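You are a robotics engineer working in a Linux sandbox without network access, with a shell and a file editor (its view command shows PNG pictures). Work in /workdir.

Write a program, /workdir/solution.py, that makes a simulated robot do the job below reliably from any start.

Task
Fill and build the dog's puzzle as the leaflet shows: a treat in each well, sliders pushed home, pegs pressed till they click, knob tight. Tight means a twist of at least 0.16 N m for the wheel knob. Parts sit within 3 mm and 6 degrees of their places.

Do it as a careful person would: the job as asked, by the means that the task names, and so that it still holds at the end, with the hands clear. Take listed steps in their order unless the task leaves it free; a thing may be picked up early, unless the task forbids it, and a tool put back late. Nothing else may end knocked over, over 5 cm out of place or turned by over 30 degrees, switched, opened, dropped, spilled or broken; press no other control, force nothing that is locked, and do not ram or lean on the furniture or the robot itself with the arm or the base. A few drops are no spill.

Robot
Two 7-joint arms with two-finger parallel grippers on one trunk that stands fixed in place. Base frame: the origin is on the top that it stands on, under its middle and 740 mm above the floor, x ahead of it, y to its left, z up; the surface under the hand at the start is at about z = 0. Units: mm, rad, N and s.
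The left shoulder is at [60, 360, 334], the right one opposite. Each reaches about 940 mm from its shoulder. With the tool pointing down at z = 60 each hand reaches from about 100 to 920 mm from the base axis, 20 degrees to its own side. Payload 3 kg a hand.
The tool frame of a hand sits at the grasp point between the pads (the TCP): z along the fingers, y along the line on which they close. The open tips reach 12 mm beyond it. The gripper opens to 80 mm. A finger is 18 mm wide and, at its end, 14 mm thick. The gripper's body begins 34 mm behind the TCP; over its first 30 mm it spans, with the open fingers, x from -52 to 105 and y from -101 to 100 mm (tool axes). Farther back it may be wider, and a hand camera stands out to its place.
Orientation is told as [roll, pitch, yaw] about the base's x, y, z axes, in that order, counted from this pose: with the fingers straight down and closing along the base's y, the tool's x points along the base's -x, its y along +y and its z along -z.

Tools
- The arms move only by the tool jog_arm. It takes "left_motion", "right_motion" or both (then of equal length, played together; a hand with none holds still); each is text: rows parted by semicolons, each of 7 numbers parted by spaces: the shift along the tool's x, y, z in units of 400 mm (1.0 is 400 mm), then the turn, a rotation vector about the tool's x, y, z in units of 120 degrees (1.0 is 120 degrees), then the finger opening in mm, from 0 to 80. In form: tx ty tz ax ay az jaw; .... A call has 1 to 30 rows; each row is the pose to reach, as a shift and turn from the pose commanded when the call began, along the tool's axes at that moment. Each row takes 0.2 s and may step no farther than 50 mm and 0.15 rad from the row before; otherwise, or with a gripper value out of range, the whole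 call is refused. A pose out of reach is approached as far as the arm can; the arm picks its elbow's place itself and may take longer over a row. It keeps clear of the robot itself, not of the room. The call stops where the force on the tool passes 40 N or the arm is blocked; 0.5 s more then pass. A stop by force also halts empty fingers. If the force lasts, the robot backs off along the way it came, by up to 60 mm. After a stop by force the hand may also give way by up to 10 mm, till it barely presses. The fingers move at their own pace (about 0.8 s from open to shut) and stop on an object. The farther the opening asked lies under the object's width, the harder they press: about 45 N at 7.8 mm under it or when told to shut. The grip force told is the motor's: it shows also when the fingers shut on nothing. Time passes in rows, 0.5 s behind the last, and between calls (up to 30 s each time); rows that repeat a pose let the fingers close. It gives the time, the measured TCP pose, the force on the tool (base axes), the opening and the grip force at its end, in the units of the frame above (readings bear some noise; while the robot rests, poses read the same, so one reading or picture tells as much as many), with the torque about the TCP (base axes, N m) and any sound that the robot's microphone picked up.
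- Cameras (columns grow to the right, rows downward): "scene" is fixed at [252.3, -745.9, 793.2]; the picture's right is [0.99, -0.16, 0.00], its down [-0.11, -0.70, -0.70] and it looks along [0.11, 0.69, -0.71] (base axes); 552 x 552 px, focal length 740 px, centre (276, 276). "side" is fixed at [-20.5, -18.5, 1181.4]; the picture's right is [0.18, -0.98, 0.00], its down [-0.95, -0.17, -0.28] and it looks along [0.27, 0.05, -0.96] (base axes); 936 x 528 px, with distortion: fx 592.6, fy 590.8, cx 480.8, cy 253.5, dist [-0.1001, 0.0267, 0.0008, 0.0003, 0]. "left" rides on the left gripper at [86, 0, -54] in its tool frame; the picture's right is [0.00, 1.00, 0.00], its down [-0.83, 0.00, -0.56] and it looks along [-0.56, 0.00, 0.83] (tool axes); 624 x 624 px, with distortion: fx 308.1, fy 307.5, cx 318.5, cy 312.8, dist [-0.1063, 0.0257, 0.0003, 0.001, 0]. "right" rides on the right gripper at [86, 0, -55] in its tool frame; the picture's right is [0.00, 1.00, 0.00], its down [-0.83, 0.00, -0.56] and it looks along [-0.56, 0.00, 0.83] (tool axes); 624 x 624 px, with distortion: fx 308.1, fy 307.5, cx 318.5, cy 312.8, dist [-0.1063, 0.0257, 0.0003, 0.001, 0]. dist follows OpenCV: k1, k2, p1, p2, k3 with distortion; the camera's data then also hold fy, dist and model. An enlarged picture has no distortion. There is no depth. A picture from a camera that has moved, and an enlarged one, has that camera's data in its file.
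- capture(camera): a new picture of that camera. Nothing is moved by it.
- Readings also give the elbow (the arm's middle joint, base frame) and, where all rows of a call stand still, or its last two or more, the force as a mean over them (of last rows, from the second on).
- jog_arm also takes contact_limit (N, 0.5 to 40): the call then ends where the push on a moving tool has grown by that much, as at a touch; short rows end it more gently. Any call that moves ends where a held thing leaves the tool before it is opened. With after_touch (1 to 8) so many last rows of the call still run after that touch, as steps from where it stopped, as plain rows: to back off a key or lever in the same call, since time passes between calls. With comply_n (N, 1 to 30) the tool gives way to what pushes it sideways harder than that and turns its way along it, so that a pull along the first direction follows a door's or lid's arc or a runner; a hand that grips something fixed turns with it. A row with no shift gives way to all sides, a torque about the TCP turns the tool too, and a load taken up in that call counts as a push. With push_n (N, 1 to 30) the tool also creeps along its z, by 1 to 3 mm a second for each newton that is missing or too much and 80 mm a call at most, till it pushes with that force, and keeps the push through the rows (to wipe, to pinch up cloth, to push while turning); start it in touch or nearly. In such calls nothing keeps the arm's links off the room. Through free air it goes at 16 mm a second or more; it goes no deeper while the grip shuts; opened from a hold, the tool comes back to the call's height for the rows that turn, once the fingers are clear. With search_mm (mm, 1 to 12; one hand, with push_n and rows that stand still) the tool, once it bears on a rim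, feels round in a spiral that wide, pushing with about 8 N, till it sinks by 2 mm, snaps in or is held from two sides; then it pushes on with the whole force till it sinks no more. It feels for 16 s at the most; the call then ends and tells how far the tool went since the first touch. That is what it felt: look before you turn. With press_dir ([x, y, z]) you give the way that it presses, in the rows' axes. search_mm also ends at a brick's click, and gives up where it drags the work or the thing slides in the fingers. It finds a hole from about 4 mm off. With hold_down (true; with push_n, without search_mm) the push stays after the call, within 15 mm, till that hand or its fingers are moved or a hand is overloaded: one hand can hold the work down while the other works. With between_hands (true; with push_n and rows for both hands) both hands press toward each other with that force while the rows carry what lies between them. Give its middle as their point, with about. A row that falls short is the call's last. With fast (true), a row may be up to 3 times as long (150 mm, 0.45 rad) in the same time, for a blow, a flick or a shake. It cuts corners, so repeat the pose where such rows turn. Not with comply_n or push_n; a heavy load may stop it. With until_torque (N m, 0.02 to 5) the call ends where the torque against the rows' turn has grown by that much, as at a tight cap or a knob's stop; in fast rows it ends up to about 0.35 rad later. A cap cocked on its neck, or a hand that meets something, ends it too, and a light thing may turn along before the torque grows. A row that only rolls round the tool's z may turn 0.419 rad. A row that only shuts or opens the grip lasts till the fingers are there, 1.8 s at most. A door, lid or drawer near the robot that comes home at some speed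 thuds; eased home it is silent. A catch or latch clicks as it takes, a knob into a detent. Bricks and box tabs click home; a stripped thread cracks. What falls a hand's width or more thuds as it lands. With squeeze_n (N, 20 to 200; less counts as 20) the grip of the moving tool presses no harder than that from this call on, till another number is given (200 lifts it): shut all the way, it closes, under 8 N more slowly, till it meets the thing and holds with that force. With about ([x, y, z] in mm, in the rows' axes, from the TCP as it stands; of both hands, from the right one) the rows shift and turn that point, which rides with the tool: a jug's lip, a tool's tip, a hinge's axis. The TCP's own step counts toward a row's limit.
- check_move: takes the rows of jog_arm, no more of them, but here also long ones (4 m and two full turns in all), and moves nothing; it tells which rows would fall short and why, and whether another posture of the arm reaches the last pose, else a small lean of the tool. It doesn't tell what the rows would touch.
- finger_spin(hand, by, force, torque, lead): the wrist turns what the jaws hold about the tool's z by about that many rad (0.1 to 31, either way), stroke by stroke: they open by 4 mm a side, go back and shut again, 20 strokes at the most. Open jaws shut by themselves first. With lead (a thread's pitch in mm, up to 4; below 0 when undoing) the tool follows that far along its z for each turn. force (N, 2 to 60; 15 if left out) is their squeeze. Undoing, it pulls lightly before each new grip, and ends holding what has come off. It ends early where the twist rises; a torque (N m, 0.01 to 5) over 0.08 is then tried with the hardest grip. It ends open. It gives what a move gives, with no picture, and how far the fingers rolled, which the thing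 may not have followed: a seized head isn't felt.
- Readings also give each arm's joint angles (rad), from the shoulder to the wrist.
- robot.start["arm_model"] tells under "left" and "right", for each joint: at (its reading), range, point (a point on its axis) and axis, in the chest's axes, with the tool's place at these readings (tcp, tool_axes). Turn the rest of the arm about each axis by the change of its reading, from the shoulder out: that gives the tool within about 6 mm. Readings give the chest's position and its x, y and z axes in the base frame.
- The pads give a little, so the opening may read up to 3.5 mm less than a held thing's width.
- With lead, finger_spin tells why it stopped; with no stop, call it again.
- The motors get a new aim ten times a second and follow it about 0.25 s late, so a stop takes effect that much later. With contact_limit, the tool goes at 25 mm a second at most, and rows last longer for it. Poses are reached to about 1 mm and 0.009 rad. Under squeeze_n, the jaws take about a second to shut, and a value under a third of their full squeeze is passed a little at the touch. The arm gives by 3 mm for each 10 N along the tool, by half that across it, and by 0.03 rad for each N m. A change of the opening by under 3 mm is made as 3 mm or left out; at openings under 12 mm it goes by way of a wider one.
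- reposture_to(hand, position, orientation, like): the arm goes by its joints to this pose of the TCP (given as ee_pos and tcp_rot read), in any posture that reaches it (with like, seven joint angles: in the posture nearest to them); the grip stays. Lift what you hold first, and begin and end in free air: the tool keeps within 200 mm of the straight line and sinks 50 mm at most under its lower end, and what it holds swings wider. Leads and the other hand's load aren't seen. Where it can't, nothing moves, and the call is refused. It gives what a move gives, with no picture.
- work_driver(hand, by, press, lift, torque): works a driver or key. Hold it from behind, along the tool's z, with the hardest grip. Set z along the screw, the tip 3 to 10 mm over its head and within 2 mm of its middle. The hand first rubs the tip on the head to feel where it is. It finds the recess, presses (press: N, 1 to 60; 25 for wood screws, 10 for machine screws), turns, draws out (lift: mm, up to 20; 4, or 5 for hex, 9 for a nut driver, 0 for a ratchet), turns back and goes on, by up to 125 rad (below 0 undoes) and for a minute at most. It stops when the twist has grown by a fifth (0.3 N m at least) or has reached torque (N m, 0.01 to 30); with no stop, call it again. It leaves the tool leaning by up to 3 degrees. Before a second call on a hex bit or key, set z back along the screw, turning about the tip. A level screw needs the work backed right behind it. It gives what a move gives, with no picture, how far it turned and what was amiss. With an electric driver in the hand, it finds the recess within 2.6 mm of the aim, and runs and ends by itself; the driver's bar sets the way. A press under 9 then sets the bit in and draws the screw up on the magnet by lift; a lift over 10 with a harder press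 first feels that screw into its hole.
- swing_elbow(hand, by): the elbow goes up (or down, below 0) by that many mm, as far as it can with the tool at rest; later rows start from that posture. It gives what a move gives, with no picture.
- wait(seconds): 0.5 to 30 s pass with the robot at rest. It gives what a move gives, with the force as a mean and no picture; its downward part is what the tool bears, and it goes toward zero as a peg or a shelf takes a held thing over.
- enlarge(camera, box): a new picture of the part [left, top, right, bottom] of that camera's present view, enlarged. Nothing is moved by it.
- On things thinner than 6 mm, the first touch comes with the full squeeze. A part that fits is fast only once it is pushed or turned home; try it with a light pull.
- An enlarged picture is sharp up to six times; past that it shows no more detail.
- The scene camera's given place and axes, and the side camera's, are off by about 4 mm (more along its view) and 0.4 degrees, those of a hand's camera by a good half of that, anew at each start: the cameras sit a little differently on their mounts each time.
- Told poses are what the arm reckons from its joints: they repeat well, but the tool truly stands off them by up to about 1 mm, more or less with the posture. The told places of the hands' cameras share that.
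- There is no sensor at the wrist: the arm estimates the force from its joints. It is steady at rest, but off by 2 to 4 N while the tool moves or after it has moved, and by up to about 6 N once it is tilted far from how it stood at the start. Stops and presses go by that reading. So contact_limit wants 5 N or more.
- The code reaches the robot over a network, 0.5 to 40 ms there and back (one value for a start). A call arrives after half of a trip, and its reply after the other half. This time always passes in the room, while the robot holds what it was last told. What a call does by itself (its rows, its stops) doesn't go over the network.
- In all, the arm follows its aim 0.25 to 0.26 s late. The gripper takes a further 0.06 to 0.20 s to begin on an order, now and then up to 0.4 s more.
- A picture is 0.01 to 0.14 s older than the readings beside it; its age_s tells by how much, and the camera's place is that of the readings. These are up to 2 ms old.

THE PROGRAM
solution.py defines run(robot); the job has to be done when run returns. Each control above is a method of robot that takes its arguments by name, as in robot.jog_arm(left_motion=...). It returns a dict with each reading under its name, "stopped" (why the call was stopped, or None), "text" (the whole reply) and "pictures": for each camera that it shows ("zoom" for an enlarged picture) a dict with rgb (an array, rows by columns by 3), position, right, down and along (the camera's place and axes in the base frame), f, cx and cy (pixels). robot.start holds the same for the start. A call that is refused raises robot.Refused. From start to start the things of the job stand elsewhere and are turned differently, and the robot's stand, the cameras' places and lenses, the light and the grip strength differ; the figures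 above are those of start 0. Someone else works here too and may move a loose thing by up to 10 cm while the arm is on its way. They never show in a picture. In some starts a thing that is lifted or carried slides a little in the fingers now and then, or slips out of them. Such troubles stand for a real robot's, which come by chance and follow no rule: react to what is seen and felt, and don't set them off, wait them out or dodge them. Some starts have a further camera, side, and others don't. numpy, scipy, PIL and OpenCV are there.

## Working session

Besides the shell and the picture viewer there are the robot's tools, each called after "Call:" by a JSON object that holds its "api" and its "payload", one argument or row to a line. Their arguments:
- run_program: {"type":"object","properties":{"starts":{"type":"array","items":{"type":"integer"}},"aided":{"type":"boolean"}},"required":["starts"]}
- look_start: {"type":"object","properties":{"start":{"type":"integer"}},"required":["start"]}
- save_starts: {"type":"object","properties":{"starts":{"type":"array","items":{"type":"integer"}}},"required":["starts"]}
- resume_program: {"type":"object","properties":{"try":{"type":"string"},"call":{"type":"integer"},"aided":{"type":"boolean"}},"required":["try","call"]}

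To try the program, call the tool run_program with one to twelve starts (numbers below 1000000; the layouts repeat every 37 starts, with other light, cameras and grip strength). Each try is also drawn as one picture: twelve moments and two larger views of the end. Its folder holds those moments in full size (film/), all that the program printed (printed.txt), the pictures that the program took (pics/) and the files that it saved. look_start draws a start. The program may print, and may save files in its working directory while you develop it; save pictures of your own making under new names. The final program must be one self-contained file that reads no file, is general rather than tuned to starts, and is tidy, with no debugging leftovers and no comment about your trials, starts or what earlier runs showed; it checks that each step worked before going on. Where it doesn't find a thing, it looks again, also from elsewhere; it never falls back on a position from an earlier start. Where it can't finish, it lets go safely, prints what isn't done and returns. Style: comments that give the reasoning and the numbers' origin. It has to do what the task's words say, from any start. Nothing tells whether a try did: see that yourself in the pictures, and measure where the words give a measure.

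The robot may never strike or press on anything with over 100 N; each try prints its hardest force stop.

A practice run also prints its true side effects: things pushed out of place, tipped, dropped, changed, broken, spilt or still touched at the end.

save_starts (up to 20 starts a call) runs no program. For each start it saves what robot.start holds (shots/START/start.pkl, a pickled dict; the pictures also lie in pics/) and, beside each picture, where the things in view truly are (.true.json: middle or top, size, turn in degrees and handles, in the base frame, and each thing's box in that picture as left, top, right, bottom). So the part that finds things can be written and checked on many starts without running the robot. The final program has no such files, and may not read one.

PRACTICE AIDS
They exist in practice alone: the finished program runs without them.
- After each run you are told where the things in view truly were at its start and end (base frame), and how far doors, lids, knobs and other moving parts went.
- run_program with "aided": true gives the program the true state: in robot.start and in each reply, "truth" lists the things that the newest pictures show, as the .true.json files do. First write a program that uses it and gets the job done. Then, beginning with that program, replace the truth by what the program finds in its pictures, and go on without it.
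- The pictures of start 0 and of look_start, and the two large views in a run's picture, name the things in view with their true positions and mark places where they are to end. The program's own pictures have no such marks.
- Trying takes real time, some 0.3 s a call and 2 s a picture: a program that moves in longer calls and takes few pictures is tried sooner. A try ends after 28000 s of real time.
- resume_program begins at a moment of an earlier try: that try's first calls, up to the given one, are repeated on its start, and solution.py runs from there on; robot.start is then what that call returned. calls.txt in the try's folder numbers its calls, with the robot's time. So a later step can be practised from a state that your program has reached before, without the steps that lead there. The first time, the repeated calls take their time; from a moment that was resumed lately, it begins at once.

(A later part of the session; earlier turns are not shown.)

```bash
cd /workdir; cat src/i_worker.py
```

```text
# ---------------------------------------------------------------------------------------------
# Looking round, travelling, taking and setting down
# ---------------------------------------------------------------------------------------------

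# TCP x, y (for the left hand), z and lean for looking over the table. A lean of 0.6 points the
# camera straight down. The first sees a whole half; the others see behind and between things.
LOOKOUTS = [(540, 370, 420, 0.45), (470, 600, 340, 0.5), (420, 0, 360, 0.35),
            (330, 620, 260, 0.75), (600, 150, 340, 0.3), (400, 60, 300, 0.75)]
SURE, LIKELY = 0.45, 0.3  # a part in plain view scores over 0.5, a look-alike up to 0.4
GUARD = 8.0  # N; the force reading is off by up to 4 N while the tool moves


class Worker:
    """Both hands, what they have seen, and the moves that every step is made of."""

    def __init__(self, robot):
        self.link = Link(robot)
        self.hands = [Hand(self.link, name) for name in ("left", "right")]
        self.scene = Scene()
        self.refused = []  # stances in which the robot would meet itself

    def planner(self, thing=None):
        return Planner(self.scene, self.hands, self.refused, thing)

    # Travelling

    def way(self, hand, goal, lowest):
        """The corners of the lowest way that clears everything, or else of the least bad."""
        if self.scene.board is None:
            return hand.corners(goal, lowest, 0)
        relief = Relief(self.scene.bodies())
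        points = [HAND_BODY, finger_points(0, max(hand.gap, 40))]
        points = np.vstack(points + ([np.vstack(hand.load.bodies())[::4]] if hand.load else []))
        best, least = None, math.inf
        for height, inset in [(0, 0), (90, 0), (130, 0), (180, 0), (130, 0.4), (260, 0), (260, 0.4),
                              (330, 0.8)]:
            corners = hand.corners(goal, max(height, lowest), inset)
            positions, axes = map(np.array, zip(*hand.route(corners, 0.15)))
            # Fast rows cut corners, so the way needs more headroom than its ends have.
            ends = np.minimum(*(np.linalg.norm(positions - end, axis=1)
                                for end in (hand.aim, goal.middle)))
            lack = relief.lowest(positions, axes, points)[1] + np.minimum(ends / 3, 15)
            fault = max(0, (lack - positions[:, 2]).max())
            fault += 30 * (hand.chain.solve(positions[::3], axes[::3])[1].min() < 0)
            if fault < least:
                best, least = corners, fault
            if not fault:
                break
        return best

    def travel(self, hand, goal, jaw=None, lowest=0, then=()):
        """Goes to a pose through free air, unless the robot can't, or can't go on from there."""
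        for other in self.hands:
            if other is not hand and not other.parked and self.scene.board:
                self.park(other)
        hand.raise_elbow()
        jaw = hand.jaw if jaw is None else jaw
        for twisted in (abs(hand.read("joint angles")[2]) > 0.7, False):
            poses = [(*pose, jaw) for pose in hand.route(self.way(hand, goal, lowest), 0.7)]
            if not hand.falls_short(poses + [(pose.middle, pose.axes, jaw) for pose in then]):
                break
            if not twisted:
                return False
            self.rise(hand, 200)
            hand.untwist()
        hand.parked = False
        reply = hand.play(poses, fast=True)
        self.check_grip(hand)
        if reply["stopped"]:
            raise Trouble(f"the {hand.name} hand was stopped on its way: {reply['stopped']}")
        return True

    def approach(self, stance, jaw=None):
        """Goes to the height above a stance; a stance that the robot refuses isn't tried again."""
        arrived = self.travel(stance.hand, stance.above, jaw, then=[stance.tool])
        if not arrived:
            self.refused.append(stance)
        return arrived

    def park(self, hand):
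        """Out to its own side and above the leaflet, clear of the other arm."""
        goal = Pose(*hand.pose_at((420, 0.9 * hand.side, 350, 0, 0)))
        poses = hand.route(self.way(hand, goal, 200), 0.9)
        hand.play([(*pose, hand.jaw) for pose in poses], fast=True)
        hand.parked = np.linalg.norm(hand.position - goal.middle) < 100

    def rise(self, hand, height):
        if hand.aim[2] < height:
            hand.go([*hand.aim[:2], height], step=35)

    def lower(self, hand, tool, clear):
        """Comes straight down on a pose, feeling its way below the clear height.

        Gives how far above the pose the hand stays. Guarded rows run at 25 mm/s, so with the
        arm's lag and give a touch ends below 35 N.
        """
        poses = hand.straight([*tool.middle[:2], hand.aim[2]], tool.axes)
        clear = np.clip(clear, tool.middle[2] + 5, hand.aim[2])
        heights = np.linspace(hand.aim[2], clear, math.ceil((hand.aim[2] - clear) / 25) + 1)
        hand.play(poses + [(np.array([*tool.middle[:2], z]), tool.axes, hand.jaw)
                           for z in heights[1:]])
        self.check_grip(hand)
        hand.go(tool.middle, tool.axes, step=5, touching=True, contact_limit=GUARD)
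        self.check_grip(hand)
        return hand.position[2] - tool.middle[2]

    def check_grip(self, hand):
        if hand.load and hand.gap < 5:
            name, hand.load = hand.load.kind.name, None
            raise Trouble(f"the {name} slipped out of the fingers")

    # Looking

    def lookout(self, hand, number, shift=0.0):
        x, y, z, lean = LOOKOUTS[number]
        goal = Pose(np.array([x - shift, hand.side * y, z]), attitude(0, lean))
        return self.travel(hand, goal, None if hand.load else 80, lowest=min(z, 330))

    def viewpoint(self, point, hands=None):
        """Brings a hand's camera to look down on a point from close by."""
        axes = [attitude(yaw, lean) for yaw in YAWS for lean in (0, 0.3, 0.6)]
        planner = self.planner()
        stances = [stance for hand in hands or self.hands for stance in planner.stances(
            hand, [point + 25 * UP] * len(axes), axes, 0, 50, 80, hand.load) if stance]
        for stance in sorted(stances, key=lambda stance: stance.cost + stance.effort)[:5]:
            if self.travel(stance.hand, stance.above, None if stance.hand.load else 50):
                return stance.hand
        raise Trouble("no hand gets a close view")

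    def over_board(self, hand, roll=0.0):
        """200 mm above the board a camera sees all of it."""
        away = self.scene.board.middle - hand.chain.shoulder
        radius = np.clip(math.hypot(*away[:2]), 380, 720)
        for shy in (0, 30, 60):  # a radius nearer the middle of the reach, should the arm balk
            goal = hand.pose_at((radius + np.sign(550 - radius) * shy, heading(away), 200,
                                 hand.side * roll, 0))
            if self.travel(hand, Pose(*goal), None if hand.load else 80, lowest=200):
                break

    def calibrate(self, hand):
        views = []
        for roll in (1.2, -0.25, -1.7):  # the middle half of the wrist's turn
            self.over_board(hand, roll)
            views.append(hand.look())
        try:
            hand.mount, self.scene.board = calibrate(views, self.scene.board)
        except Trouble:
            self.scene.find_board(views[-1:])  # it may have been moved meanwhile
            raise
        return views

    def get_bearings(self, shift):
        """Finds the table, the board and the obstacles, and calibrates both cameras."""
        views = []
        for hand in self.hands:
            self.lookout(hand, 0, shift)
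        for hand in self.hands:
            views.append(hand.look(measure_wood=True))
        self.scene.find_table(views)
        self.scene.find_board(views)
        for hand, view in zip(self.hands, list(views)):
            views += self.calibrate(hand)
            view.seat(hand.mount)
        self.lookout(hand, 2, shift)
        views.append(hand.look())
        self.scene.find_table(views)
        self.scene.find_fixtures(views)
        self.take_stock(hand, views[-1])
        for hand in self.hands[::-1]:
            for number in (0, 1):
                if self.lookout(hand, number):
                    self.take_stock(hand, hand.look())

    def take_stock(self, hand, view, on_board=False, least=SURE):
        """Forgets what is gone from a view, and looks closely at what may be a missing part."""
        scene = self.scene
        scene.forget_gone(view)
        for kind in KINDS.values():
            held = sum(bool(other.load) and other.load.kind is kind for other in self.hands)
            if scene.missing(kind) > held:
                for place in scene.sightings(view, kind, on_board)[:scene.missing(kind) + 2]:
                    thing = locate(hand.zoom(view, place, kind.shape), kind, place,
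                                   scene.floors(place), least)
                    if thing and not scene.twin(thing):
                        scene.loose.append(thing)
                    if scene.missing(kind) <= held:
                        break

    def search(self, kind):
        """Looks from more and more places, and on the board too, till such a part shows."""
        hands = sorted(self.hands, key=lambda hand: hand.parked)
        for numbers, least in (((0, 2, 1), SURE), ((3, 4, 5), SURE), ((0, 2), LIKELY)):
            for hand in hands:
                for number in numbers:
                    if self.lookout(hand, number):
                        self.take_stock(hand, hand.look(), True, least)
                    if any(thing.kind is kind for thing in self.scene.loose):
                        return
            hands.reverse()

    def see_board(self, hand):
        """Measures the board with this hand's camera, which cancels most of the arm's error.

        Gives the view, or None if the hand had to go up to find the board again.
        """
        scene, view = self.scene, hand.look()
        board, score = scene.fit_board([view], scene.board, hand.covers())
        if score > 0.4:
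            scene.board = board
            return view
        self.over_board(hand)
        scene.find_board([hand.look()], hand.covers())
        return None

    def see_load(self, hand, view):
        """Measures how the load sits, as it can slide and turn. Tells whether it was seen."""
        thing = hand.carried
        shape, zoom = thing.kind.shape, hand.zoom(view, thing.pose.middle, thing.kind.shape)
        x, y, z = hand.axes.T
        sight = unit(thing.pose.middle - view.camera.middle)
        turns = swings(0.1 * y, *([0.06 * thing.pose.axes[:, 2]] if shape is WHEEL else []))
        across = shifts(2 * np.cross(y, sight), 0.4 * y)
        pose, score = fit([zoom], shape, thing.pose, across + turns, (3, 1.5))
        # The depth of a load shows only in its size, so it is measured only if it has slid.
        slid = np.linalg.norm(pose.middle - thing.pose.middle) > 1.5 or score < 0.5
        for slide, swing in [(0, 0), (5, 0), (0, 0.3), (0, -0.3)] if slid else []:
            start = thing.pose.moved(np.r_[-slide * UP, swing * y])
            trial = fit([zoom], shape, start, across + turns + shifts(3 * sight), (6, 2))
            pose, score = trial if trial[1] > score + 0.02 else (pose, score)
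        if score > 0.25:
            hand.load = Thing(thing.kind, pose.seen_from(hand.tool))
        return score > 0.25

    # Taking and setting down

    def see_again(self, hand, thing):
        view = hand.look()
        self.take_stock(hand, view)
        if thing in self.scene.loose:
            self.scene.loose.remove(thing)
            place = thing.pose.middle
            seen = locate(hand.zoom(view, place, thing.kind.shape), thing.kind, place,
                          self.scene.floors(place), LIKELY, thing.pose)
            if seen and not self.scene.twin(seen):
                thing.pose = seen.pose
                self.scene.loose.append(thing)
                return
        raise Trouble(f"the {thing.kind.name} is no longer where it was seen")

    def take(self, thing, goal):
        """Picks a thing up for a goal. Gives the hand, and the stopover if one is needed."""
        looker = None  # the hand that has just had a close look at the thing
        for _ in range(10):
            planner = self.planner(thing)
            plan = planner.plan(thing, goal) or planner.rescue(thing)
            if not plan:
                if looker:
                    break
                looker = self.viewpoint(thing.pose.middle)
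            elif plan.grip.hand is not looker or not plan.grip.is_near():
                if not self.approach(plan.grip, min(80, plan.grip.width + APPROACH)):
                    continue
                looker = plan.grip.hand
            else:
                self.grip(plan, thing)
                return looker, plan.stop
            self.see_again(looker, thing)
        raise Trouble(f"no hand can take the {thing.kind.name} where it lies")

    def grip(self, plan, thing):
        stance, hand, name = plan.grip, plan.grip.hand, thing.kind.name
        hand.jaw = min(80, stance.width + APPROACH)
        top = max(body[:, 2].max() for body in thing.bodies())
        self.scene.loose.remove(thing)
        if self.lower(hand, stance.tool, top + 20) > 2:
            raise Trouble(f"the fingers met something on their way down to the {name}")
        # A treat is food: it gets the lightest squeeze that there is.
        hand.go(jaw=0, touching=True, squeeze_n=20 if name == "treat" else 40)
        gap = hand.gap
        hand.width = max(gap, stance.width)
        # The pads give by up to 3.5 mm; any other opening means a miss or a wrong hold.
        if not (-4 < gap - stance.width < 1.5 if plan.square else gap > 10):
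            self.let_go(hand, stance.hover)
            raise Trouble(f"the fingers stopped at {gap:.0f} mm, not on the {name}")
        middle = hand.tool.to_own(thing.pose.middle) * [1, 0, 1]  # closing has centred it
        hand.load = Thing(thing.kind, Pose(middle, stance.tool.axes.T @ thing.pose.axes))
        self.rise(hand, stance.hover + 10)
        self.check_grip(hand)

    def bring(self, hand, goal_now, on_board):
        """Carries the load to above its goal and gives the stance to put it there.

        The stance is worked out anew after each look, till the hand is already above it.
        """
        seen = False
        for _ in range(10):
            puts = self.planner().puts(hand, hand.load, hand.width, goal_now())
            if not puts:
                break
            put = min(puts, key=lambda stance: stance.cost + stance.effort)
            if seen and put.is_near():
                return put
            if self.approach(put):
                view = self.see_board(hand) if on_board else hand.look()
                seen = view is not None
                if seen and not self.see_load(hand, view) and on_board:
                    break
        raise Misfit(f"the {hand.load.kind.name} can't be put in its place as it is held")

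    def let_go(self, hand, hover):
        hand.load = None
        hand.go(jaw=min(80, hand.width + RELEASE), touching=True)
        self.rise(hand, hover)

    def set_down(self, hand, stop=None):
        """Puts the load on the table, at a planned stopover or wherever there is room."""
        kind = hand.load.kind
        if stop is None:
            planner = self.planner()
            stop = next((goal for goal in planner.stopovers(kind, math.pi, hand.position)
                         if planner.puts(hand, hand.load, hand.width, goal)), None)
            if stop is None:
                raise Trouble(f"there is no place to set the {kind.name} down")
        put = self.bring(hand, lambda: stop, on_board=False)
        self.lower(hand, put.tool, put.tool.middle[2] + 15)
        pose = hand.carried.pose
        axes = pose.axes if stop.tilt else turn_z(pose.yaw if kind.period else 0)
        self.let_go(hand, put.hover)
        thing = Thing(kind, kind.resting(pose.middle, axes, 0))
        self.scene.loose.append(thing)
        self.see_again(hand, thing)
        return thing

    def recover(self):
        """After trouble, lifts the hand at work straight up out of harm's way."""
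        for hand in self.hands:
            hand.track()
            if hand.load and hand.gap < 5:
                hand.load = None
            self.rise(hand, 120)
```

```bash
cd /workdir; cat src/j_job.py; cat dev/wrap.py; cat dev/build.sh
```

```text
# ---------------------------------------------------------------------------------------------
# The leaflet's steps
# ---------------------------------------------------------------------------------------------

@dataclass
class Place:
    """Where a part belongs: its foot in the board's frame."""
    name: str
    kind: Kind
    home: tuple
    entry: tuple  # where the hand lets it go, to be screwed, pushed or pressed home from there
    rim: float  # the height at which it may first touch something on its way down

    def thing(self, foot):
        return Thing(self.kind, self.kind.resting(foot, np.eye(3), foot[2]))


def leaflet_places():
    """In the leaflet's order. The wheel's window lies over the far well, along the board's y."""
    def place(name, kind, home, rim, entry=None):
        return Place(name, KINDS[kind], home, entry or home, rim)

    lips, sides = 41.0, list(zip(("first", "second"), CHANNELS))
    stack = BOARD_TOP + np.cumsum([0, WHEEL.height, COLLAR.height])
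    return [
        *(place(f"treat {number}", "treat", (*well, WELL_FLOOR), lips)
          for number, well in enumerate(WELLS, 1)),
        place("wheel", "wheel", (*POST, stack[0]), POST_TOP),
        place("collar", "collar", (*POST, stack[1]), POST_TOP),
        place("knob", "knob", (*POST, stack[2]), POST_TOP, (*POST, 70.0)),  # the thread's start
        # A slider drops in where the channel has no lips, short of the peg's hole.
        *(place(f"{side} slider", "slider", (x, SLIDER_HOME, BOARD_TOP), lips, (x, -45, BOARD_TOP))
          for side, x in sides),
        # A peg's 12 mm shank goes in freely but for the last 5.6 mm.
        *(place(f"{side} peg", "peg", (x, PEG_HOLE, BOARD_TOP - 12), lips,
                (x, PEG_HOLE, BOARD_TOP - 6)) for side, x in sides),
        *(place(f"{colour} cone", f"{colour} cone", (*well, BOARD_TOP - 7), BOARD_TOP)
          for colour, well in CONE_WELLS.items()),
    ]


PLACES = leaflet_places()
TRIES = 8
KNOB_TORQUE = 0.25  # N m: the 0.16 asked for, and half as much again for the reading's error
KNOB_PITCH = 1.25


class Job(Worker):
    """Does the leaflet's steps and checks each of them."""

    def __init__(self, robot):
        super().__init__(robot)
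        self.done = set()

    def goal(self, place):
        board, name = self.scene.board, place.kind.name
        goal = Goal(board.to_base(place.entry), board.yaw if place.kind.period else None)
        if name == "treat":
            # The fingers don't fit into a well, so a treat is let go in the well's mouth, or
            # between the lips of a channel, and falls the rest.
            goal.slack = BOARD_TOP + 6 - WELL_FLOOR
        elif name == "peg":
            goal.slack = 1.5
        elif name == "knob":  # the wrist has to turn it about its own axis
            goal.leans, goal.slop = (0, 0), 0.04
        return goal

    def fetch(self, place):
        """Gives a hand that holds the place's part in a way that suits the place."""
        for hand in self.hands:
            if hand.load:
                return hand
        kind, goal = place.kind, self.goal(place)
        if not any(thing.kind is kind for thing in self.scene.loose):
            self.search(kind)
        things = [thing for thing in self.scene.loose if thing.kind is kind]
        if not things:
            raise Trouble(f"no {kind.name} is to be seen")
        plans = [self.planner(thing).plan(thing, goal, direct_only=True) for thing in things]
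        thing = things[np.argmin([plan.cost if plan else math.inf for plan in plans])]
        for _ in range(4):
            hand, stop = self.take(thing, goal)
            if stop is None:
                return hand
            thing = self.set_down(hand, stop)
        raise Trouble(f"the {kind.name} can't be turned the right way")

    def feel_in(self, hand):
        """The part has met the rim: a light push in a spiral finds the way in."""
        hand.go(hold=1, push_n=8, search_mm=3.5, press_dir=(hand.aim_axes.T @ -UP).tolist())
        self.check_grip(hand)

    def insert(self, hand, place, last_resort):
        put = self.bring(hand, lambda: self.goal(place), on_board=True)
        name, seat = place.kind.name, put.tool.middle[2]
        off_axis = np.linalg.norm(hand.load.pose.middle[:2])
        if name == "knob" and off_axis > 1.5:
            raise Misfit(f"the knob sits {off_axis:.1f} mm off the wrist's axis")
        foot = hand.load.kind.resting(put.tool.middle, np.eye(3), 0).middle[2]
        foot = put.tool.to_base(hand.load.pose.middle)[2] - foot
        short = self.lower(hand, put.tool, seat + max(0, place.rim - foot) + 4)
        # The spiral can turn the wheel, whose window matters, so that gets a new look first.
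        if short > 1.5 and name != "treat" and (name != "wheel" or last_resort):
            self.feel_in(hand)
            short = hand.position[2] - seat
        if short > 2.0:
            raise Trouble(f"the {name} stays {short:.0f} mm above its seat")
        self.scene.placed[place.name] = place.thing(place.entry)
        if name == "knob":  # half a turn makes the thread take before the fingers let go
            hand.go(hold=1, push_n=6)
            hand.load = None
            hand.call("finger_spin", by=3.0, force=15, torque=KNOB_TORQUE, lead=KNOB_PITCH)
            hand.jaw = hand.gap
            self.rise(hand, put.hover)
        else:
            self.let_go(hand, put.hover)
        return hand

    def measure(self, place, hand=None, view=None):
        """Looks at a part on the board and gives its pose in the board's frame.

        A part that is not seen at its place counts as lost, to be searched for again.
        """
        scene, shape = self.scene, place.kind.shape
        for _ in range(3):
            thing = Thing(place.kind, scene.placed[place.name].pose.carried_by(scene.board))
            hand = hand or self.viewpoint(thing.pose.middle + shape.height / 2 * UP)
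            view = view or self.see_board(hand)
            if view:
                thing = Thing(place.kind, scene.placed[place.name].pose.carried_by(scene.board))
                top = thing.pose.to_base(shape.rings[-1] * [0.75, 0.75, 1])
                steep = unit(view.camera.middle - thing.pose.middle)[2] > 0.7
                if steep and view.shows(top).all():
                    break
            hand = view = None
        else:
            raise Trouble(f"the {place.name} can't be checked")
        zoom = hand.zoom(view, thing.pose.middle, shape)
        freedom = shifts(2 * X_AXIS, 2 * Y_AXIS) + (swings(0.1 * UP) if place.kind.period else [])
        covers = [body for other in scene.placed_things() for body in other.bodies()
                  if apart(other.pose.middle, thing.pose.middle) < 5
                  and other.foot > thing.foot + 1]
        pose, score = fit([zoom], shape, thing.pose, freedom, (5, 2), covers,
                          above=min(BOARD_TOP + 0.5, top[0, 2] - 3))
        top += pose.middle - thing.pose.middle
        labels = zoom.labels[tuple(np.rint(zoom.project(top)).astype(int).clip(0, 623).T[::-1])]
        colour = made_of(labels, *place.kind.materials).mean()
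        self.note("measure", place.name, score, colour, pose.seen_from(scene.board))
        if score < 0.2 or (score < 0.4 and colour < 0.5):
            del scene.placed[place.name]
            raise Trouble(f"the {place.name} is not seen in its place")
        return pose.seen_from(scene.board)

    def finger_stance(self, points, axes, without=None):
        """The best way to hold the shut fingers at the first of these TCP places, and on at
        the others; points has one row of places for each of the axes."""
        placed = self.scene.placed
        kept, options = placed.pop(without, None), []
        planner = self.planner()
        if kept:
            placed[without] = kept
        for hand in self.hands:
            along = [planner.stances(hand, row, axes, 0, 0, 0.5) for row in points]
            options += [(max(stance.cost for stance in way) + way[0].effort, way)
                        for way in zip(*along) if all(way)]
        return min(options, key=lambda option: option[0])[1] if options else None

    def reach_with_fingers(self, ways, without):
        """Brings shut fingers above the start of the best of the ways, which follow the board."""
        looker = None
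        for _ in range(10):
            way = self.finger_stance(*ways(), without)
            if not way:
                break
            if way[0].hand is looker and way[0].is_near():
                return way
            if self.approach(way[0], 0):
                looker = way[0].hand if self.see_board(way[0].hand) else None
        raise Trouble(f"no hand reaches the {without}")

    def push_home(self, place, seen):
        """Pushes a slider by its handle from behind, which leaves it free to follow its rails."""
        x, handle = place.home[0], 12.8
        tips = BOARD_TOP + 14.5  # over the lips, and 12 mm down the handle

        def ways():
            board = self.scene.board
            axes = np.array([attitude(board.yaw + quarter * math.pi / 2, lean)
                             for quarter in range(4) for lean in GRIP_LEANS[[0, 1, 2, 3, 6]]])
            pads = np.einsum("nij,mj->nmi", axes, box((-9, 9), (-14, 14), spread(-9, 12)))
            heights = tips - pads[..., 2].min(1)
            bearing = pads[..., 2] + heights[:, None] < BOARD_TOP + SLIDER.height
            lead = np.where(bearing, pads @ board.axes[:, 1], -np.inf).max(1)
            return [board.to_base(np.column_stack([0 * lead + x, y - handle - lead, heights]))
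                    for y in (seen.middle[1] - 5, SLIDER_HOME)], axes

        start, end = self.reach_with_fingers(ways, place.name)
        hand, forward = start.hand, self.scene.board.axes[:, 1]
        if self.lower(hand, start.tool, start.tool.middle[2] + 18) > 2:
            raise Trouble(f"the fingers met something behind the {place.name}")
        # The board itself slides at 8 N, so the last stretch is slow and ends at a touch.
        if apart(start.tool.middle, end.tool.middle) > 8:
            hand.go(end.tool.middle - 4 * forward, step=5, touching=True, contact_limit=GUARD)
        hand.go(end.tool.middle + 1.2 * forward, step=1, touching=True, contact_limit=5)
        reached = SLIDER_HOME + min(0, (hand.position - end.tool.middle) @ forward)
        self.scene.placed[place.name] = place.thing((x, reached, BOARD_TOP))
        hand.go(hand.aim - 5 * forward)
        self.rise(hand, end.hover)
        return hand

    def press_home(self, place):
        """Presses a peg on its top till it clicks."""
        top = np.array(place.entry) + PEG.height * UP

        def ways():
            leans = [lean for _ in YAWS for lean in GRIP_LEANS[:3]]
            axes = np.array([attitude(YAWS[k // 3], lean) for k, lean in enumerate(leans)])
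            tips = np.array([[-9.0 * (lean > 0), 0, 12] for lean in leans])  # what touches first
            start = self.scene.board.to_base(top) - np.einsum("nij,nj->ni", axes, tips)
            return [start + 2 * UP, start - 6 * UP], axes

        start, end = self.reach_with_fingers(ways, place.name)
        hand = start.hand
        if self.lower(hand, start.tool, start.tool.middle[2] + 12) > 2:
            raise Trouble(f"the {place.name} stands too high to be in its hole")
        # The arm gives 3 mm for 10 N: aiming 6 mm under the seat presses with 20 N at the end
        # and with more before the click. The deeper aim comes close to the 40 N stop.
        for depth in (6, 10):
            reply = hand.go(end.tool.middle - depth * UP, step=1.5, touching=True)
            home = "snap" in reply["text"] or hand.position[2] < end.tool.middle[2] + 1
            if home or reply["stopped"]:
                break
        self.note("press", place.name, reply["text"], hand.position - end.tool.middle, hand.force)
        self.rise(hand, start.hover)
        if not home:
            raise Trouble(f"the {place.name} did not click")
        self.scene.placed[place.name] = place.thing(place.home)
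        return hand

    def regrip(self, place):
        """Brings open fingers straight down round a part that is on the post."""
        looker = None
        for _ in range(10):
            kept = self.scene.placed.pop(place.name)
            grips = self.planner().grips(Thing(place.kind, kept.pose.carried_by(self.scene.board)))
            self.scene.placed[place.name] = kept
            grip = next((grip for grip in grips if grip.tool.axes[2, 2] < -0.999), None)
            if grip is None:
                break
            if grip.hand is looker and grip.is_near():
                if self.lower(looker, grip.tool, POST_TOP + 35) > 2:
                    raise Trouble(f"the fingers met something beside the {place.name}")
                return grip
            if self.approach(grip, grip.width + APPROACH):
                looker = grip.hand if self.see_board(grip.hand) else None
        raise Trouble(f"no hand reaches the {place.name} from straight above")

    def turn_wheel(self, place, seen):
        grip = self.regrip(place)
        hand = grip.hand
        hand.width = grip.width
        hand.go(jaw=0, touching=True, squeeze_n=20)
        hand.go(axes=turn_z(-seen.yaw) @ hand.aim_axes, touching=True)
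        self.let_go(hand, grip.hover)
        return hand

    def tighten(self, place):
        """Screws the knob down its 8 mm of thread, some six turns, till the twist rises."""
        grip = self.regrip(place)
        hand = grip.hand
        hand.go(touching=True, squeeze_n=200)  # the last turn needs the hardest grip
        for _ in range(4):
            reply = hand.call("finger_spin", by=31.0, force=15, torque=KNOB_TORQUE, lead=KNOB_PITCH)
            self.note("spin", reply["text"], hand.position - grip.tool.middle)
            if "twist" in (reply["stopped"] or ""):
                break
        tight = "twist" in (reply["stopped"] or "")
        hand.jaw = min(80, hand.gap)
        self.rise(hand, grip.hover)
        if not tight:
            raise Trouble("the knob did not get tight")
        self.scene.placed[place.name] = place.thing(place.home)
        return hand

    def fill(self, place, attempt):
        """One step of the leaflet, taken up wherever an earlier attempt left it."""
        hand, name = None, place.kind.name
        if place.name not in self.scene.placed:
            hand = self.insert(self.fetch(place), place, last_resort=attempt >= 3)
        seen = self.measure(place, hand)
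        for _ in range(3):
            if name == "slider" and seen.middle[1] < SLIDER_HOME - 1.8:
                hand = self.push_home(place, seen)
            elif name == "wheel" and abs(seen.yaw) > 0.05:  # half of the 6 degrees allowed
                hand = self.turn_wheel(place, seen)
            elif name in ("peg", "knob") and self.scene.placed[place.name].foot > place.home[2] + 1:
                hand = self.press_home(place) if name == "peg" else self.tighten(place)
            else:
                break
            seen = self.measure(place, hand)
        # A part that sits too high also seems shifted, by half as much, to a slanting camera.
        off = apart(seen.middle, place.home)
        if off > (4.5 if name == "treat" else 2.5):
            raise Trouble(f"the {place.name} is {off:.1f} mm off its place")

    def persist(self, what, step):
        """Runs a step till it works. Nothing is assumed after trouble: the next try looks anew."""
        for attempt in range(TRIES):
            try:
                return step(attempt)
            except (Trouble, self.link.robot.Refused) as trouble:
                print(f"{what}: {trouble}")
                self.tidy_up(isinstance(trouble, Misfit))
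        raise Trouble(f"{what} failed {TRIES} times")

    def tidy_up(self, unload):
        try:
            self.recover()
            for hand in self.hands:
                if hand.load and unload:
                    self.set_down(hand)
        except (Trouble, self.link.robot.Refused) as trouble:
            print(trouble)

    def note(self, *what):
        pass

    def work(self):
        self.persist("looking round", lambda attempt: self.get_bearings(25.0 * (attempt % 4)))
        for place in PLACES:
            self.persist(place.name, lambda attempt: self.fill(place, attempt))
            self.done.add(place.name)


def run(robot):
    job = Job(robot)
    try:
        job.work()
    except Trouble as trouble:
        print(f"Giving up: {trouble}")
    finally:
        job.tidy_up(unload=True)
        for hand in job.hands:
            job.park(hand)
    left = [place.name for place in PLACES if place.name not in job.done]
    print("Not done: " + ", ".join(left) if left else "The puzzle is filled and built.")


# ======================= development wrapper =======================
import sys, pickle, time, traceback
_N=[0]; _K={}
def _t(): return _K['link'].readings['clock']
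def _r(x,n=1): return np.round(np.asarray(x,float),n).tolist()
def _ps(p): return f"{_r(p.middle)} yaw {math.degrees(p.yaw):.1f} tilt {math.degrees(p.tilt):.0f} dir {math.degrees(heading(p.axes[:,2])):.0f}"
def _tool(p):
    y,l=yaw_and_lean(p.axes); return f"{_r(p.middle)} yaw {math.degrees(y):.0f} lean {math.degrees(l):.0f}"
def _log(*a): print(f"[{_t():6.1f}]",*[(_ps(x) if isinstance(x,Pose) else round(float(x),2) if isinstance(x,(float,np.floating)) else _r(x) if isinstance(x,np.ndarray) else _short(x) if isinstance(x,str) else x) for x in a])
def _short(t):
    return ' | '.join(l for l in t.split('\n') if not l.startswith(('left_','right_','chest','clock')) and 'joints allow' not in l)[:300]
def _truth(name,near):
    key={'treat':'treat','wheel':'window wheel'}.get(name,name)
    T=sorted([t for t in _K['link'].readings.get('truth') or [] if key in t['name']],key=lambda t:apart(t['centre'],near))[:1]
    return [(t['centre'],t['yaw'],t['tilt']) for t in T]
_li=Link.__init__
def _linit(s,robot): _li(s,robot); _K['link']=s
Link.__init__=_linit
_lc=Link.call
def _lcall(s,tool,**a):
    r=_lc(s,tool,**a); _K['calls']=_K.get('calls',0)+1
    if tool not in('capture','enlarge'):
        t=_short(r['text']); t=' | '.join(p for p in t.split(' | ') if not p.startswith('stops so far'))
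        h=a.get('hand') or ('left' if 'left_motion' in a else 'right')
        if t or tool!='jog_arm': _log('      call',tool,h,{k:v for k,v in a.items() if 'motion' not in k and k not in('like','hand')},t,'at',r[h+'_ee_pos'],'F',r[h+'_contact_force'],'q3',r[h+'_joint angles'][2])
    return r
Link.call=_lcall
_hd=Hand.developed
def _dev(s,p,measure_wood=False):
    v=_hd(s,p,measure_wood); _N[0]+=1; v.n=_N[0]
    if SAVE:
        d={k:x for k,x in p.items() if k!='rgb'}; L=s.link.readings
        d.update(ee=L[s.name+'_ee_pos'],rot=L[s.name+'_tcp_rot'],gap=s.gap,mount=s.mount,wood=s.wood,hand=s.name,jpg=cv2.imencode('.jpg',p['rgb'][...,::-1],[1,95])[1])
        pickle.dump(d,open(f'v{_N[0]:03d}.pkl','wb'))
    return v
Hand.developed=_dev
_loc=locate
def locate(view,kind,guess,floors,least,known=None):
    t0=time.process_time(); t=_loc(view,kind,guess,floors,least,known)
    _log('   locate',f'v{view.n}',kind.name,np.asarray(guess),'->',*((t.pose,t.edges,t.cover,_truth(kind.name,t.pose.middle)) if t else (None,)),f'{time.process_time()-t0:.1f}s')
    _K.setdefault('loc',[]).append((view.n,kind.name,np.asarray(guess),floors,(known.middle,known.axes) if known else None,(t.pose.middle,t.pose.axes) if t else None))
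    pickle.dump(_K['loc'],open('loc.pkl','wb'))
    return t
_fb=Scene.fit_board
def _fitb(s,views,board,covers=()):
    b,sc=_fb(s,views,board,covers); _log('   board',[v.n for v in views],b.middle[:2],math.degrees(b.yaw),'score',sc,'moved',(b.middle-board.middle)[:2],_truth('board',b.middle)); return b,sc
Scene.fit_board=_fitb
_ft=fit
def fit(*a,**k):
    r=_ft(*a,**k); _K['score']=r[1]; return r
def _wrap(cls,name,before=None,after=None):
    f=getattr(cls,name)
    def g(s,*a,**k):
        x=before(s,*a,**k) if before else None
        r=f(s,*a,**k)
        if after: after(s,r,x,*a,**k)
        return r
    setattr(cls,name,g)
_wrap(Worker,'see_load',lambda s,h,v:h.load.pose,lambda s,r,x,h,v:_log('   load',f'v{_N[0]}',h.load.pose.middle,'change',h.load.pose.middle-x.middle,np.degrees(rotvec_of(h.load.pose.axes@x.axes.T)),'score',_K['score'],'base',h.carried.pose,_truth(h.load.kind.name,h.position)))
_wrap(Worker,'approach',None,lambda s,r,x,st,*a:_log('  approach',st.hand.name,_tool(st.tool),'hover',st.hover,'cost',st.cost,'ok' if r else 'REFUSED','q3',st.hand.read('joint angles')[2]))
_wrap(Worker,'lower',None,lambda s,r,x,h,tool,c:_log('  lower',h.name,'err',h.position-tool.middle,'F',h.force))
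_wrap(Worker,'grip',None,lambda s,r,x,p,t:_log('  grip',t.kind.name,'gap',p.grip.hand.gap,'load',p.grip.hand.load.pose.middle,'' if p.square else 'RESCUE'))
_wrap(Worker,'calibrate',None,lambda s,r,x,h:_log('calibrated',h.name,_r(h.mount[:3]),_r(np.degrees(h.mount[3:]),2),s.scene.board))
_wrap(Job,'fill',lambda s,p,a:_log('====',p.name,'attempt',a,'call',_K.get('calls')))
_pl=Planner.plan
def _plan(s,thing,goal,direct_only=False):
    t0=time.process_time(); r=_pl(s,thing,goal,direct_only)
    if not direct_only: _log('  plan',thing.kind.name,thing.pose,'->',r and (round(r.cost,2),r.grip.hand.name,r.stop and (_r(r.stop.foot),r.stop.tilt,r.stop.heading)),f'{time.process_time()-t0:.1f}s')
    return r
Planner.plan=_plan
Job.note=lambda s,*a:_log('  note',f'v{_N[0]}',*a,*( _truth(a[1].split(' ',1)[-1] if 'treat' not in a[1] else 'treat',s.scene.board.to_base(a[-1].middle)) if a[0]=='measure' else ()))
def _dump(s,name='scene.pkl'):
    S=s.scene; P=lambda p:p and (p.middle,p.axes)
    pickle.dump(dict(table=np.packbits(S.table),board=P(S.board),pad=P(S.pad),rack=P(S.rack),leaflet=S.leaflet,loose=[(t.kind.name,P(t.pose)) for t in S.loose],placed={k:(t.kind.name,P(t.pose)) for k,t in S.placed.items()},mounts=[h.mount for h in s.hands],woods=[h.wood for h in s.hands]),open(name,'wb'))
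_wrap(Worker,'get_bearings',None,lambda s,r,x,*a:(_dump(s),_log('missing',{k.name:s.scene.missing(k) for k in KINDS.values() if s.scene.missing(k)})))
_wrap(Job,'fill',lambda s,p,a:_dump(s,f"scene_{p.name.replace(' ','_')}.pkl"))
_run=run
def run(robot):
    out=sys.stdout; sys.stdout=open('log.txt','w',buffering=1)
    try: MAIN(robot)
    except Exception: traceback.print_exc(file=sys.stdout); traceback.print_exc(file=out)
    _log('end')
    sys.stdout=out
    print(''.join(l for l in open('log.txt') if not l.startswith('['))[-1200:],'t',_t())
SAVE=True; MAIN=_run
#!/bin/bash
# build.sh [extra files]: with arguments a development build, without the final one
cd /workdir; cat src/[a-z]_*.py "$@" > solution.py; python3 -m py_compile solution.py && awk 'length>100{print FILENAME": "FNR": "length}' src/*.py
```

```bash
cd /workdir; cat tmp/u9.py; echo ------; cat tmp/u10.py; echo ------; cat tmp/vz.py; echo -----; cat tmp/lg.sh; echo ----; cat tmp/p1.py; ls; ls runs 2>/dev/null | tail; cat dev/m_survey.py
```

```text
from vz import *
class Wires:
    def __init__(s,lines):
        s.points,s.tangents=(np.concatenate(p) for p in zip(*lines)); s.k=np.concatenate([[i//2]*len(l[0]) for i,l in enumerate(lines)])
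    def edges(s,eye): return s.points,s.tangents
def seg(a,b,n=8):
    a,b=np.array(a,float),np.array(b,float); return a+np.linspace(0.12,0.88,n)[:,None]*(b-a),np.tile(unit(b-a),(n,1))
L=np.array([((9,50,-4.8),(9,50,10.6)),((9,41,10.6),(9,50,10.6)),((9,49,-4.8),(-9,49,-4.8)),((9,55.4,-4.8),(9,55.4,10.6)),((9,57,-4.8),(9,67,-18)),((-9,49,-4.8),(-9,57,-21)),((-9,41,-4.3),(-9,48,-4.3))],float)
V=[vstart(s,c) for s in list(range(37))+[37,74,111] for c in('left','right')]
for v in V: v.free=np.ones_like(v.free)
for it in range(4):
    W=Wires([seg(*(l*[1,sd,1])) for l in L for sd in(1,-1)]); R=[]; E=[]
    for v in V:
        p,s=fit([v],W,v.tool,shifts(*2.5*v.tool.axes.T),(7,3,1.5)); R.append(np.r_[v.tool.to_own(p.middle),s])
        pr=Probes(v,W,p,1.5); o,w=pr.nearest_peaks(2.0); E.append(np.where(w>0.4,o*pr.step,np.nan)); N=pr
    R=np.array(R); E=np.nanmedian(np.array(E),0)
    print('shift mean',R[:,:3].mean(0).round(2),'sd',R[:,:3].std(0).round(2),'score',np.percentile(R[:,3],[0,5,50]).round(2))
    for i in range(len(L)):
        m=np.flatnonzero(W.k==i)[:8]; ax=2 if i in(1,6) else 1
        rate=N.rates(p.middle,np.array(shifts(v.tool.axes[:,ax])))[m,0]*N.step
        m2=m+8; rate2=N.rates(p.middle,np.array(shifts(v.tool.axes[:,ax]*(-1 if ax==1 else 1))))[m2,0]*N.step
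        d=(E[m]/rate+E[m2]/rate2)/2; t=np.linspace(.12,.88,8); c=np.polyfit(t,d,1) if i in(4,5) else [0,d.mean()]
        L[i,0,ax]+=c[1]; L[i,1,ax]+=c[0]+c[1]
    mean=R[:,:3].mean(0)*[1,0,1]
    L+=mean
print(L.round(1).tolist()); print(R[::2,:3].mean(0),R[1::2,:3].mean(0)); print(R[:8].round(1)); print(R[34:36].round(1))
------
from vz import *
import re
exec(open('u9.py').read().split('L=np.array')[0])
L=np.array([[[7.3, 50.2, -4.6], [7.3, 50.2, 10.8]], [[7.3, 41.0, 10.9], [7.3, 50.0, 10.9]], [[7.3, 48.9, -4.6], [-10.7, 48.9, -4.6]], [[7.3, 55.5, -4.6], [7.3, 55.5, 10.8]], [[7.3, 56.9, -4.6], [7.3, 65.9, -17.8]], [[-10.7, 48.6, -4.6], [-10.7, 57.0, -20.8]], [[-10.7, 41.0, -4.1], [-10.7, 48.0, -4.1]]])
W=Wires([seg(*(l*[1,sd,1])) for l in L for sd in(1,-1)])
for s,b in((0,(388,20,-89.8)),(17,(274,-168,-175.8)),(2,(354.5,-122,-86.6)),(9,(326,163,179))):
    run=f'019_start{s}'; log=open(f'/workdir/runs/{run}/log.txt').read()
    if s in(2,9): log=log.split('first slider')[0]
    ns=[int(x) for x in re.findall(r'board \[(\d+)\]',log)]+[3,4,5,6,7,8]
    B=Pose(np.array([*b[:2],0.]),turn_z(math.radians(b[2])))
    for h in('left','right'):
        vs=[v for v in (vn(run,n) for n in ns) if v.d['hand']==h]
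        N=np.mean([v.tool.to_own(v.told.middle) for v in vs],0)
        v0=vstart(s,h); v0.free[:]=1; T=Pose(v0.told.middle-v0.tool.axes@N,v0.tool.axes)
        p,sc=fit([v0],W,T,shifts(*2.5*T.axes.T),(7,3,1.5)); m=-T.to_own(p.middle)
        out=[]
        for variant in('board','fingers','ee'):
            R=[]
            for v in vs:
                if variant=='board': v.seat([x for x in vs if x.d['mount'].any()][0].d['mount'] if any(x.d['mount'].any() for x in vs) else np.zeros(6))
                else: v.seat(np.r_[m,0,0,0])
                if variant=='ee': v.camera=Pose(v.tool.to_base(N+m),v.camera.axes)
                q,sc=fit_board([v],B); R.append(np.r_[q.middle[:2]-b[:2],sc])
            R=np.array(R); out.append(f"{variant} {R.mean(0).round(2)} sd {R.std(0)[:2].round(2)}")
        print(s,h,len(vs),m.round(1),*out)
------
import sys,pickle,glob,time,json
sys.path.insert(0,'/workdir/tmp')
import os
exec(''.join(open(f).read() for f in sorted(glob.glob('/workdir/src/[a-j]_*.py'))))
from pk import pk
from mont import mont
from truth import truth
def vpk(f,mount=np.zeros(6)):
    d=pk(f); R=Rotation.from_euler('xyz',d['rot']).as_matrix()@FINGERS_DOWN
    v=View(d,Pose(np.array(d['ee'],float),R),d.get('gap',80),mount); v.d=d; return v
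def vpng(f,wide=None,gap=80,mount=np.zeros(6)):
    def ld(f):
        c=json.load(open(f[:-4]+'.json')); c['rgb']=cv2.imread(f)[:,:,::-1].copy(); return c
    c=ld(f); w=ld(wide) if wide else c
    A=np.array([w[k] for k in('right','down','along')]).T
    C=np.array([[0,1,0],[-0.8272,0,-0.562],[-0.562,0,0.8272]]).T
    R=Rotation.from_matrix(A@C.T).as_matrix()
    return View(c,Pose(np.array(w['position'])-R@[86,0,-54.5],R),gap,mount)
def overlay(v,items,crop=None,size=620,mask=True):
    im=v.rgb[:,:,::-1].copy()
    if mask:
        cs,_=cv2.findContours(v.free,cv2.RETR_LIST,cv2.CHAIN_APPROX_NONE); cv2.drawContours(im,cs,-1,(255,128,0),1)
    x0=y0=0; w=im.shape[0]
    if crop:
        uv=np.vstack([v.project(p.to_base(s.hull)) for s,p in items]); c=(uv.max(0)+uv.min(0))/2; w=int(max((uv.max(0)-uv.min(0)).max()*crop,20)); x0,y0=(c-w/2).astype(int)
    k=size/w
    im=cv2.warpAffine(im,np.array([[k,0,-k*x0],[0,k,-k*y0]]),(size,size),flags=cv2.INTER_CUBIC)
    for s,p in items:
        own,t=s.edges(p.to_own(v.camera.middle)); o=np.ones(len(own)); uv=(v.project(p.to_base(own))-[x0,y0])*k
        for (a,b),oo in zip(uv,o):
            if abs(a)<5000 and abs(b)<5000: cv2.circle(im,(int(a*16),int(b*16)),14,(0,255,0) if oo else (255,255,0),-1,cv2.LINE_AA,4)
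    return im
X,Y,Z=np.eye(3)
SETS=[('010',7),('010',11),('010',17),('010',19),('011',2),('011',9),('011',20),('011',24)]
def vstart(s,cam):
    st=pickle.load(open(f'/workdir/shots/{s}/start.pkl','rb'))
    R=Rotation.from_euler('xyz',st[cam+'_tcp_rot']).as_matrix()@FINGERS_DOWN
    return View(st['pictures'][cam],Pose(np.array(st[cam+'_ee_pos'],float),R),80,np.zeros(6))
def allviews(starts=True):
    mounts=pickle.load(open('/workdir/tmp/mounts.pkl','rb'))
    for run,s in SETS:
        for H in 'LR':
            for n in('s%s0','s%s1','c%s0','c%s1','c%s2'): yield s,n%H,vpk(f'/workdir/runs/{run}_start{s}/{n%H}.pkl',mounts[s,H])
    if starts:
        for s in list(range(37))+[37,74,111]:
            for cam in('left','right'): yield s,cam,vstart(s,cam)
PAL=np.array([(0,0,0),(90,130,170),(0,255,0),(0,60,110),(0,128,255),(0,0,255),(0,255,255),(255,0,0),(255,0,255),(160,160,0),(60,60,60),(255,255,255)],np.uint8)
def vn(run,n,mount=None):
    d=pickle.load(open(f'/workdir/runs/{run}/v{n:03d}.pkl','rb')); d['rgb']=cv2.imdecode(d['jpg'],1)[...,::-1].copy()
    R=Rotation.from_euler('xyz',d['rot']).as_matrix()@FINGERS_DOWN
    v=View(d,Pose(np.array(d['ee'],float),R),d['gap'],d['mount'] if mount is None else mount); v.d=d
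    v.labels=label_materials(v,d['wood']); return v
def load_scene(f):
    d=pickle.load(open(f,'rb')); S=Scene(); P=lambda p:p and Pose(*p)
    S.table=np.unpackbits(d['table'])[:MAP.shape[0]*MAP.shape[1]].reshape(MAP.shape[:2]); S.board,S.pad,S.rack=P(d['board']),P(d['pad']),P(d['rack']); S.leaflet=d['leaflet']
    S.loose=[Thing(KINDS[k],P(p)) for k,p in d['loose']]; S.placed={n:Thing(KINDS[k],P(p)) for n,(k,p) in d['placed'].items()}; S.d=d
    return S
def draw_scene(v,S):
    im=v.rgb[...,::-1].copy()
    for b in S.bodies():
        px=np.clip(v.project(b),-3000,3000).astype(np.int32); cv2.polylines(im,[cv2.convexHull(px)],True,(0,255,0),1)
    return im
def top(S,views,c=None,half=None,k=1.0,extra=()):
    x0,x1,y0,y1=(-90,850,-750,850) if c is None else (c[0]-half,c[0]+half,c[1]-half,c[1]+half)
    G=np.stack(np.broadcast_arrays(np.arange(x1,x0,-1/k)[:,None],np.arange(y1,y0,-1/k),5.0),-1)
    im=np.zeros(G.shape[:2]+(3,),np.uint8); best=np.full(G.shape[:2],1e9)
    for v in views:
        px=v.project(G).astype(np.float32); ok=cv2.remap(v.free,px,None,cv2.INTER_NEAREST)>0; a=G-v.camera.middle; d=np.hypot(a[...,0],a[...,1])/-a[...,2]
        ok&=(d<best)&(d<2); im[ok]=cv2.remap(v.rgb,px,None,cv2.INTER_LINEAR)[ok][:,::-1]; best[ok]=d[ok]
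    f=lambda b:(np.c_[y1-b[:,1],x1-b[:,0]]*k).astype(np.int32)
    for b in S.bodies():
        if not any(b is l for l in S.leaflet[1:]): cv2.polylines(im,[cv2.convexHull(f(b))],True,(0,255,0),1)
    for b in extra:
        for p in f(b): cv2.circle(im,tuple(map(int,p)),1,(0,0,255),-1)
    return im
def wides(run,maxn=60,zmin=300):
    out=[]
    for n in range(1,maxn):
        f=f'/workdir/runs/{run}/v{n:03d}.pkl'
        if os.path.exists(f):
            d=pickle.load(open(f,'rb'))
            if d['f']<330 and d['ee'][2]>zmin: out.append(vn(run,n))
    return out
-----
#!/bin/bash
# lg.sh run from-pattern to-pattern [width]
sed -n "/$2/,/$3/p" /workdir/runs/$1/log.txt | sed 's/  */ /g; s/\.0\b//g; s/, /,/g; s/ yaw 0 tilt 0 dir 0//; s/\[ /[/' | sed "s/np.float64//g; s/\(\.[0-9][0-9]\)[0-9]\{5,\}/\1/g" | cut -c1-${4:-190}
----
from vz import *
class Rob:
    class Refused(Exception): pass
    def __init__(s,n): s.start=pickle.load(open(f'/workdir/shots/{n%37}/start.pkl','rb'))
def tl(p):
    y,l=yaw_and_lean(p.axes); return f"z{p.middle[2]:.0f} y{math.degrees(y):.0f} l{math.degrees(l):.0f}"
def dry(f,n,verbose=True):
    job=Job(Rob(n)); S=job.scene=load_scene(f); out=[]; T=0
    for place in PLACES:
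        t0=time.process_time(); goal=job.goal(place); things=[t for t in S.loose if t.kind is place.kind]; line=''
        if not things: out.append((place.name,'MISSING',0)); S.placed[place.name]=place.thing(place.home); continue
        plans=[job.planner(t).plan(t,goal,True) for t in things]
        thing=things[np.argmin([p.cost if p else math.inf for p in plans])]
        line=f"{thing.pose.middle.round()} t{math.degrees(thing.pose.tilt):.0f}"
        for _ in range(4):
            pl=job.planner(thing).plan(thing,goal) or job.planner(thing).rescue(thing)
            if not pl: line+=' NOPLAN'; break
            if not pl.square: line+=f" PULL w{pl.grip.width:.0f}"
            c,g,stop=pl.cost,pl.grip,pl.stop; P=job.planner(thing); load=Thing(thing.kind,thing.pose.seen_from(g.tool))
            put=min(P.puts(g.hand,load,g.width,stop or goal),key=lambda s:s.cost)
            line+=f" [{c:.1f} {g.hand.name[0]} {tl(g.tool)} c{g.cost:.1f} > {tl(put.tool)} c{put.cost:.1f}{' STOP '+str(stop.foot[:2].round())+(' lying' if stop.tilt else '') if stop else ''}]"
            if not stop: break
            ax=put.tool.axes@load.pose.axes; S.loose.remove(thing)
            thing=Thing(thing.kind,thing.kind.resting(stop.foot,ax if stop.tilt or not pl.square else turn_z(heading(ax[:,0]) if thing.kind.period else 0),0)); S.loose.append(thing)
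        S.loose.remove(thing); S.placed[place.name]=place.thing(place.entry)
        if place.kind.name in('slider','peg'):
            class Stop(Exception): pass
            def rw(ways,without):
                w=job.finger_stance(*ways(),without); raise Stop(w and f"{w[0].hand.name[0]} {tl(w[0].tool)} c{max(s.cost for s in w):.1f}" or 'NOWAY')
            job.reach_with_fingers=rw
            try: job.push_home(place,place.thing(place.entry).pose) if place.kind.name=='slider' else job.press_home(place)
            except Stop as e: line+=' then '+str(e)
        S.placed[place.name]=place.thing(place.home); dt=time.process_time()-t0; T+=dt
        out.append((place.name,line,dt))
    return out,T
if __name__=='__main__':
    for run in sys.argv[2:]:
        out,T=dry(f'/workdir/runs/{run}/scene.pkl',int(run.split('start')[1]))
        print('==',run,f'{T:.0f}s',sum(l.count('STOP') for _,l,_ in out),'stops')
        for n,l,dt in out:
            if sys.argv[1]=='v' or 'NO' in l or 'MISS' in l or (sys.argv[1]=='s' and ('STOP' in l or 'PULL' in l)): print(n,l,f'{dt:.1f}s')
__pycache__
dev
pics
runs
shots
solution.py
src
start0
tmp
017_start20
017_start9
018_start0
018_start17
018_start20
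018_start9
019_start0
019_start17
019_start2
019_start9
def MAIN(robot):
    job=Job(robot); job.persist("looking round", lambda attempt: job.get_bearings(25.0 * (attempt % 4)))
    print('missing',{k.name:job.scene.missing(k) for k in KINDS.values() if job.scene.missing(k)})
```

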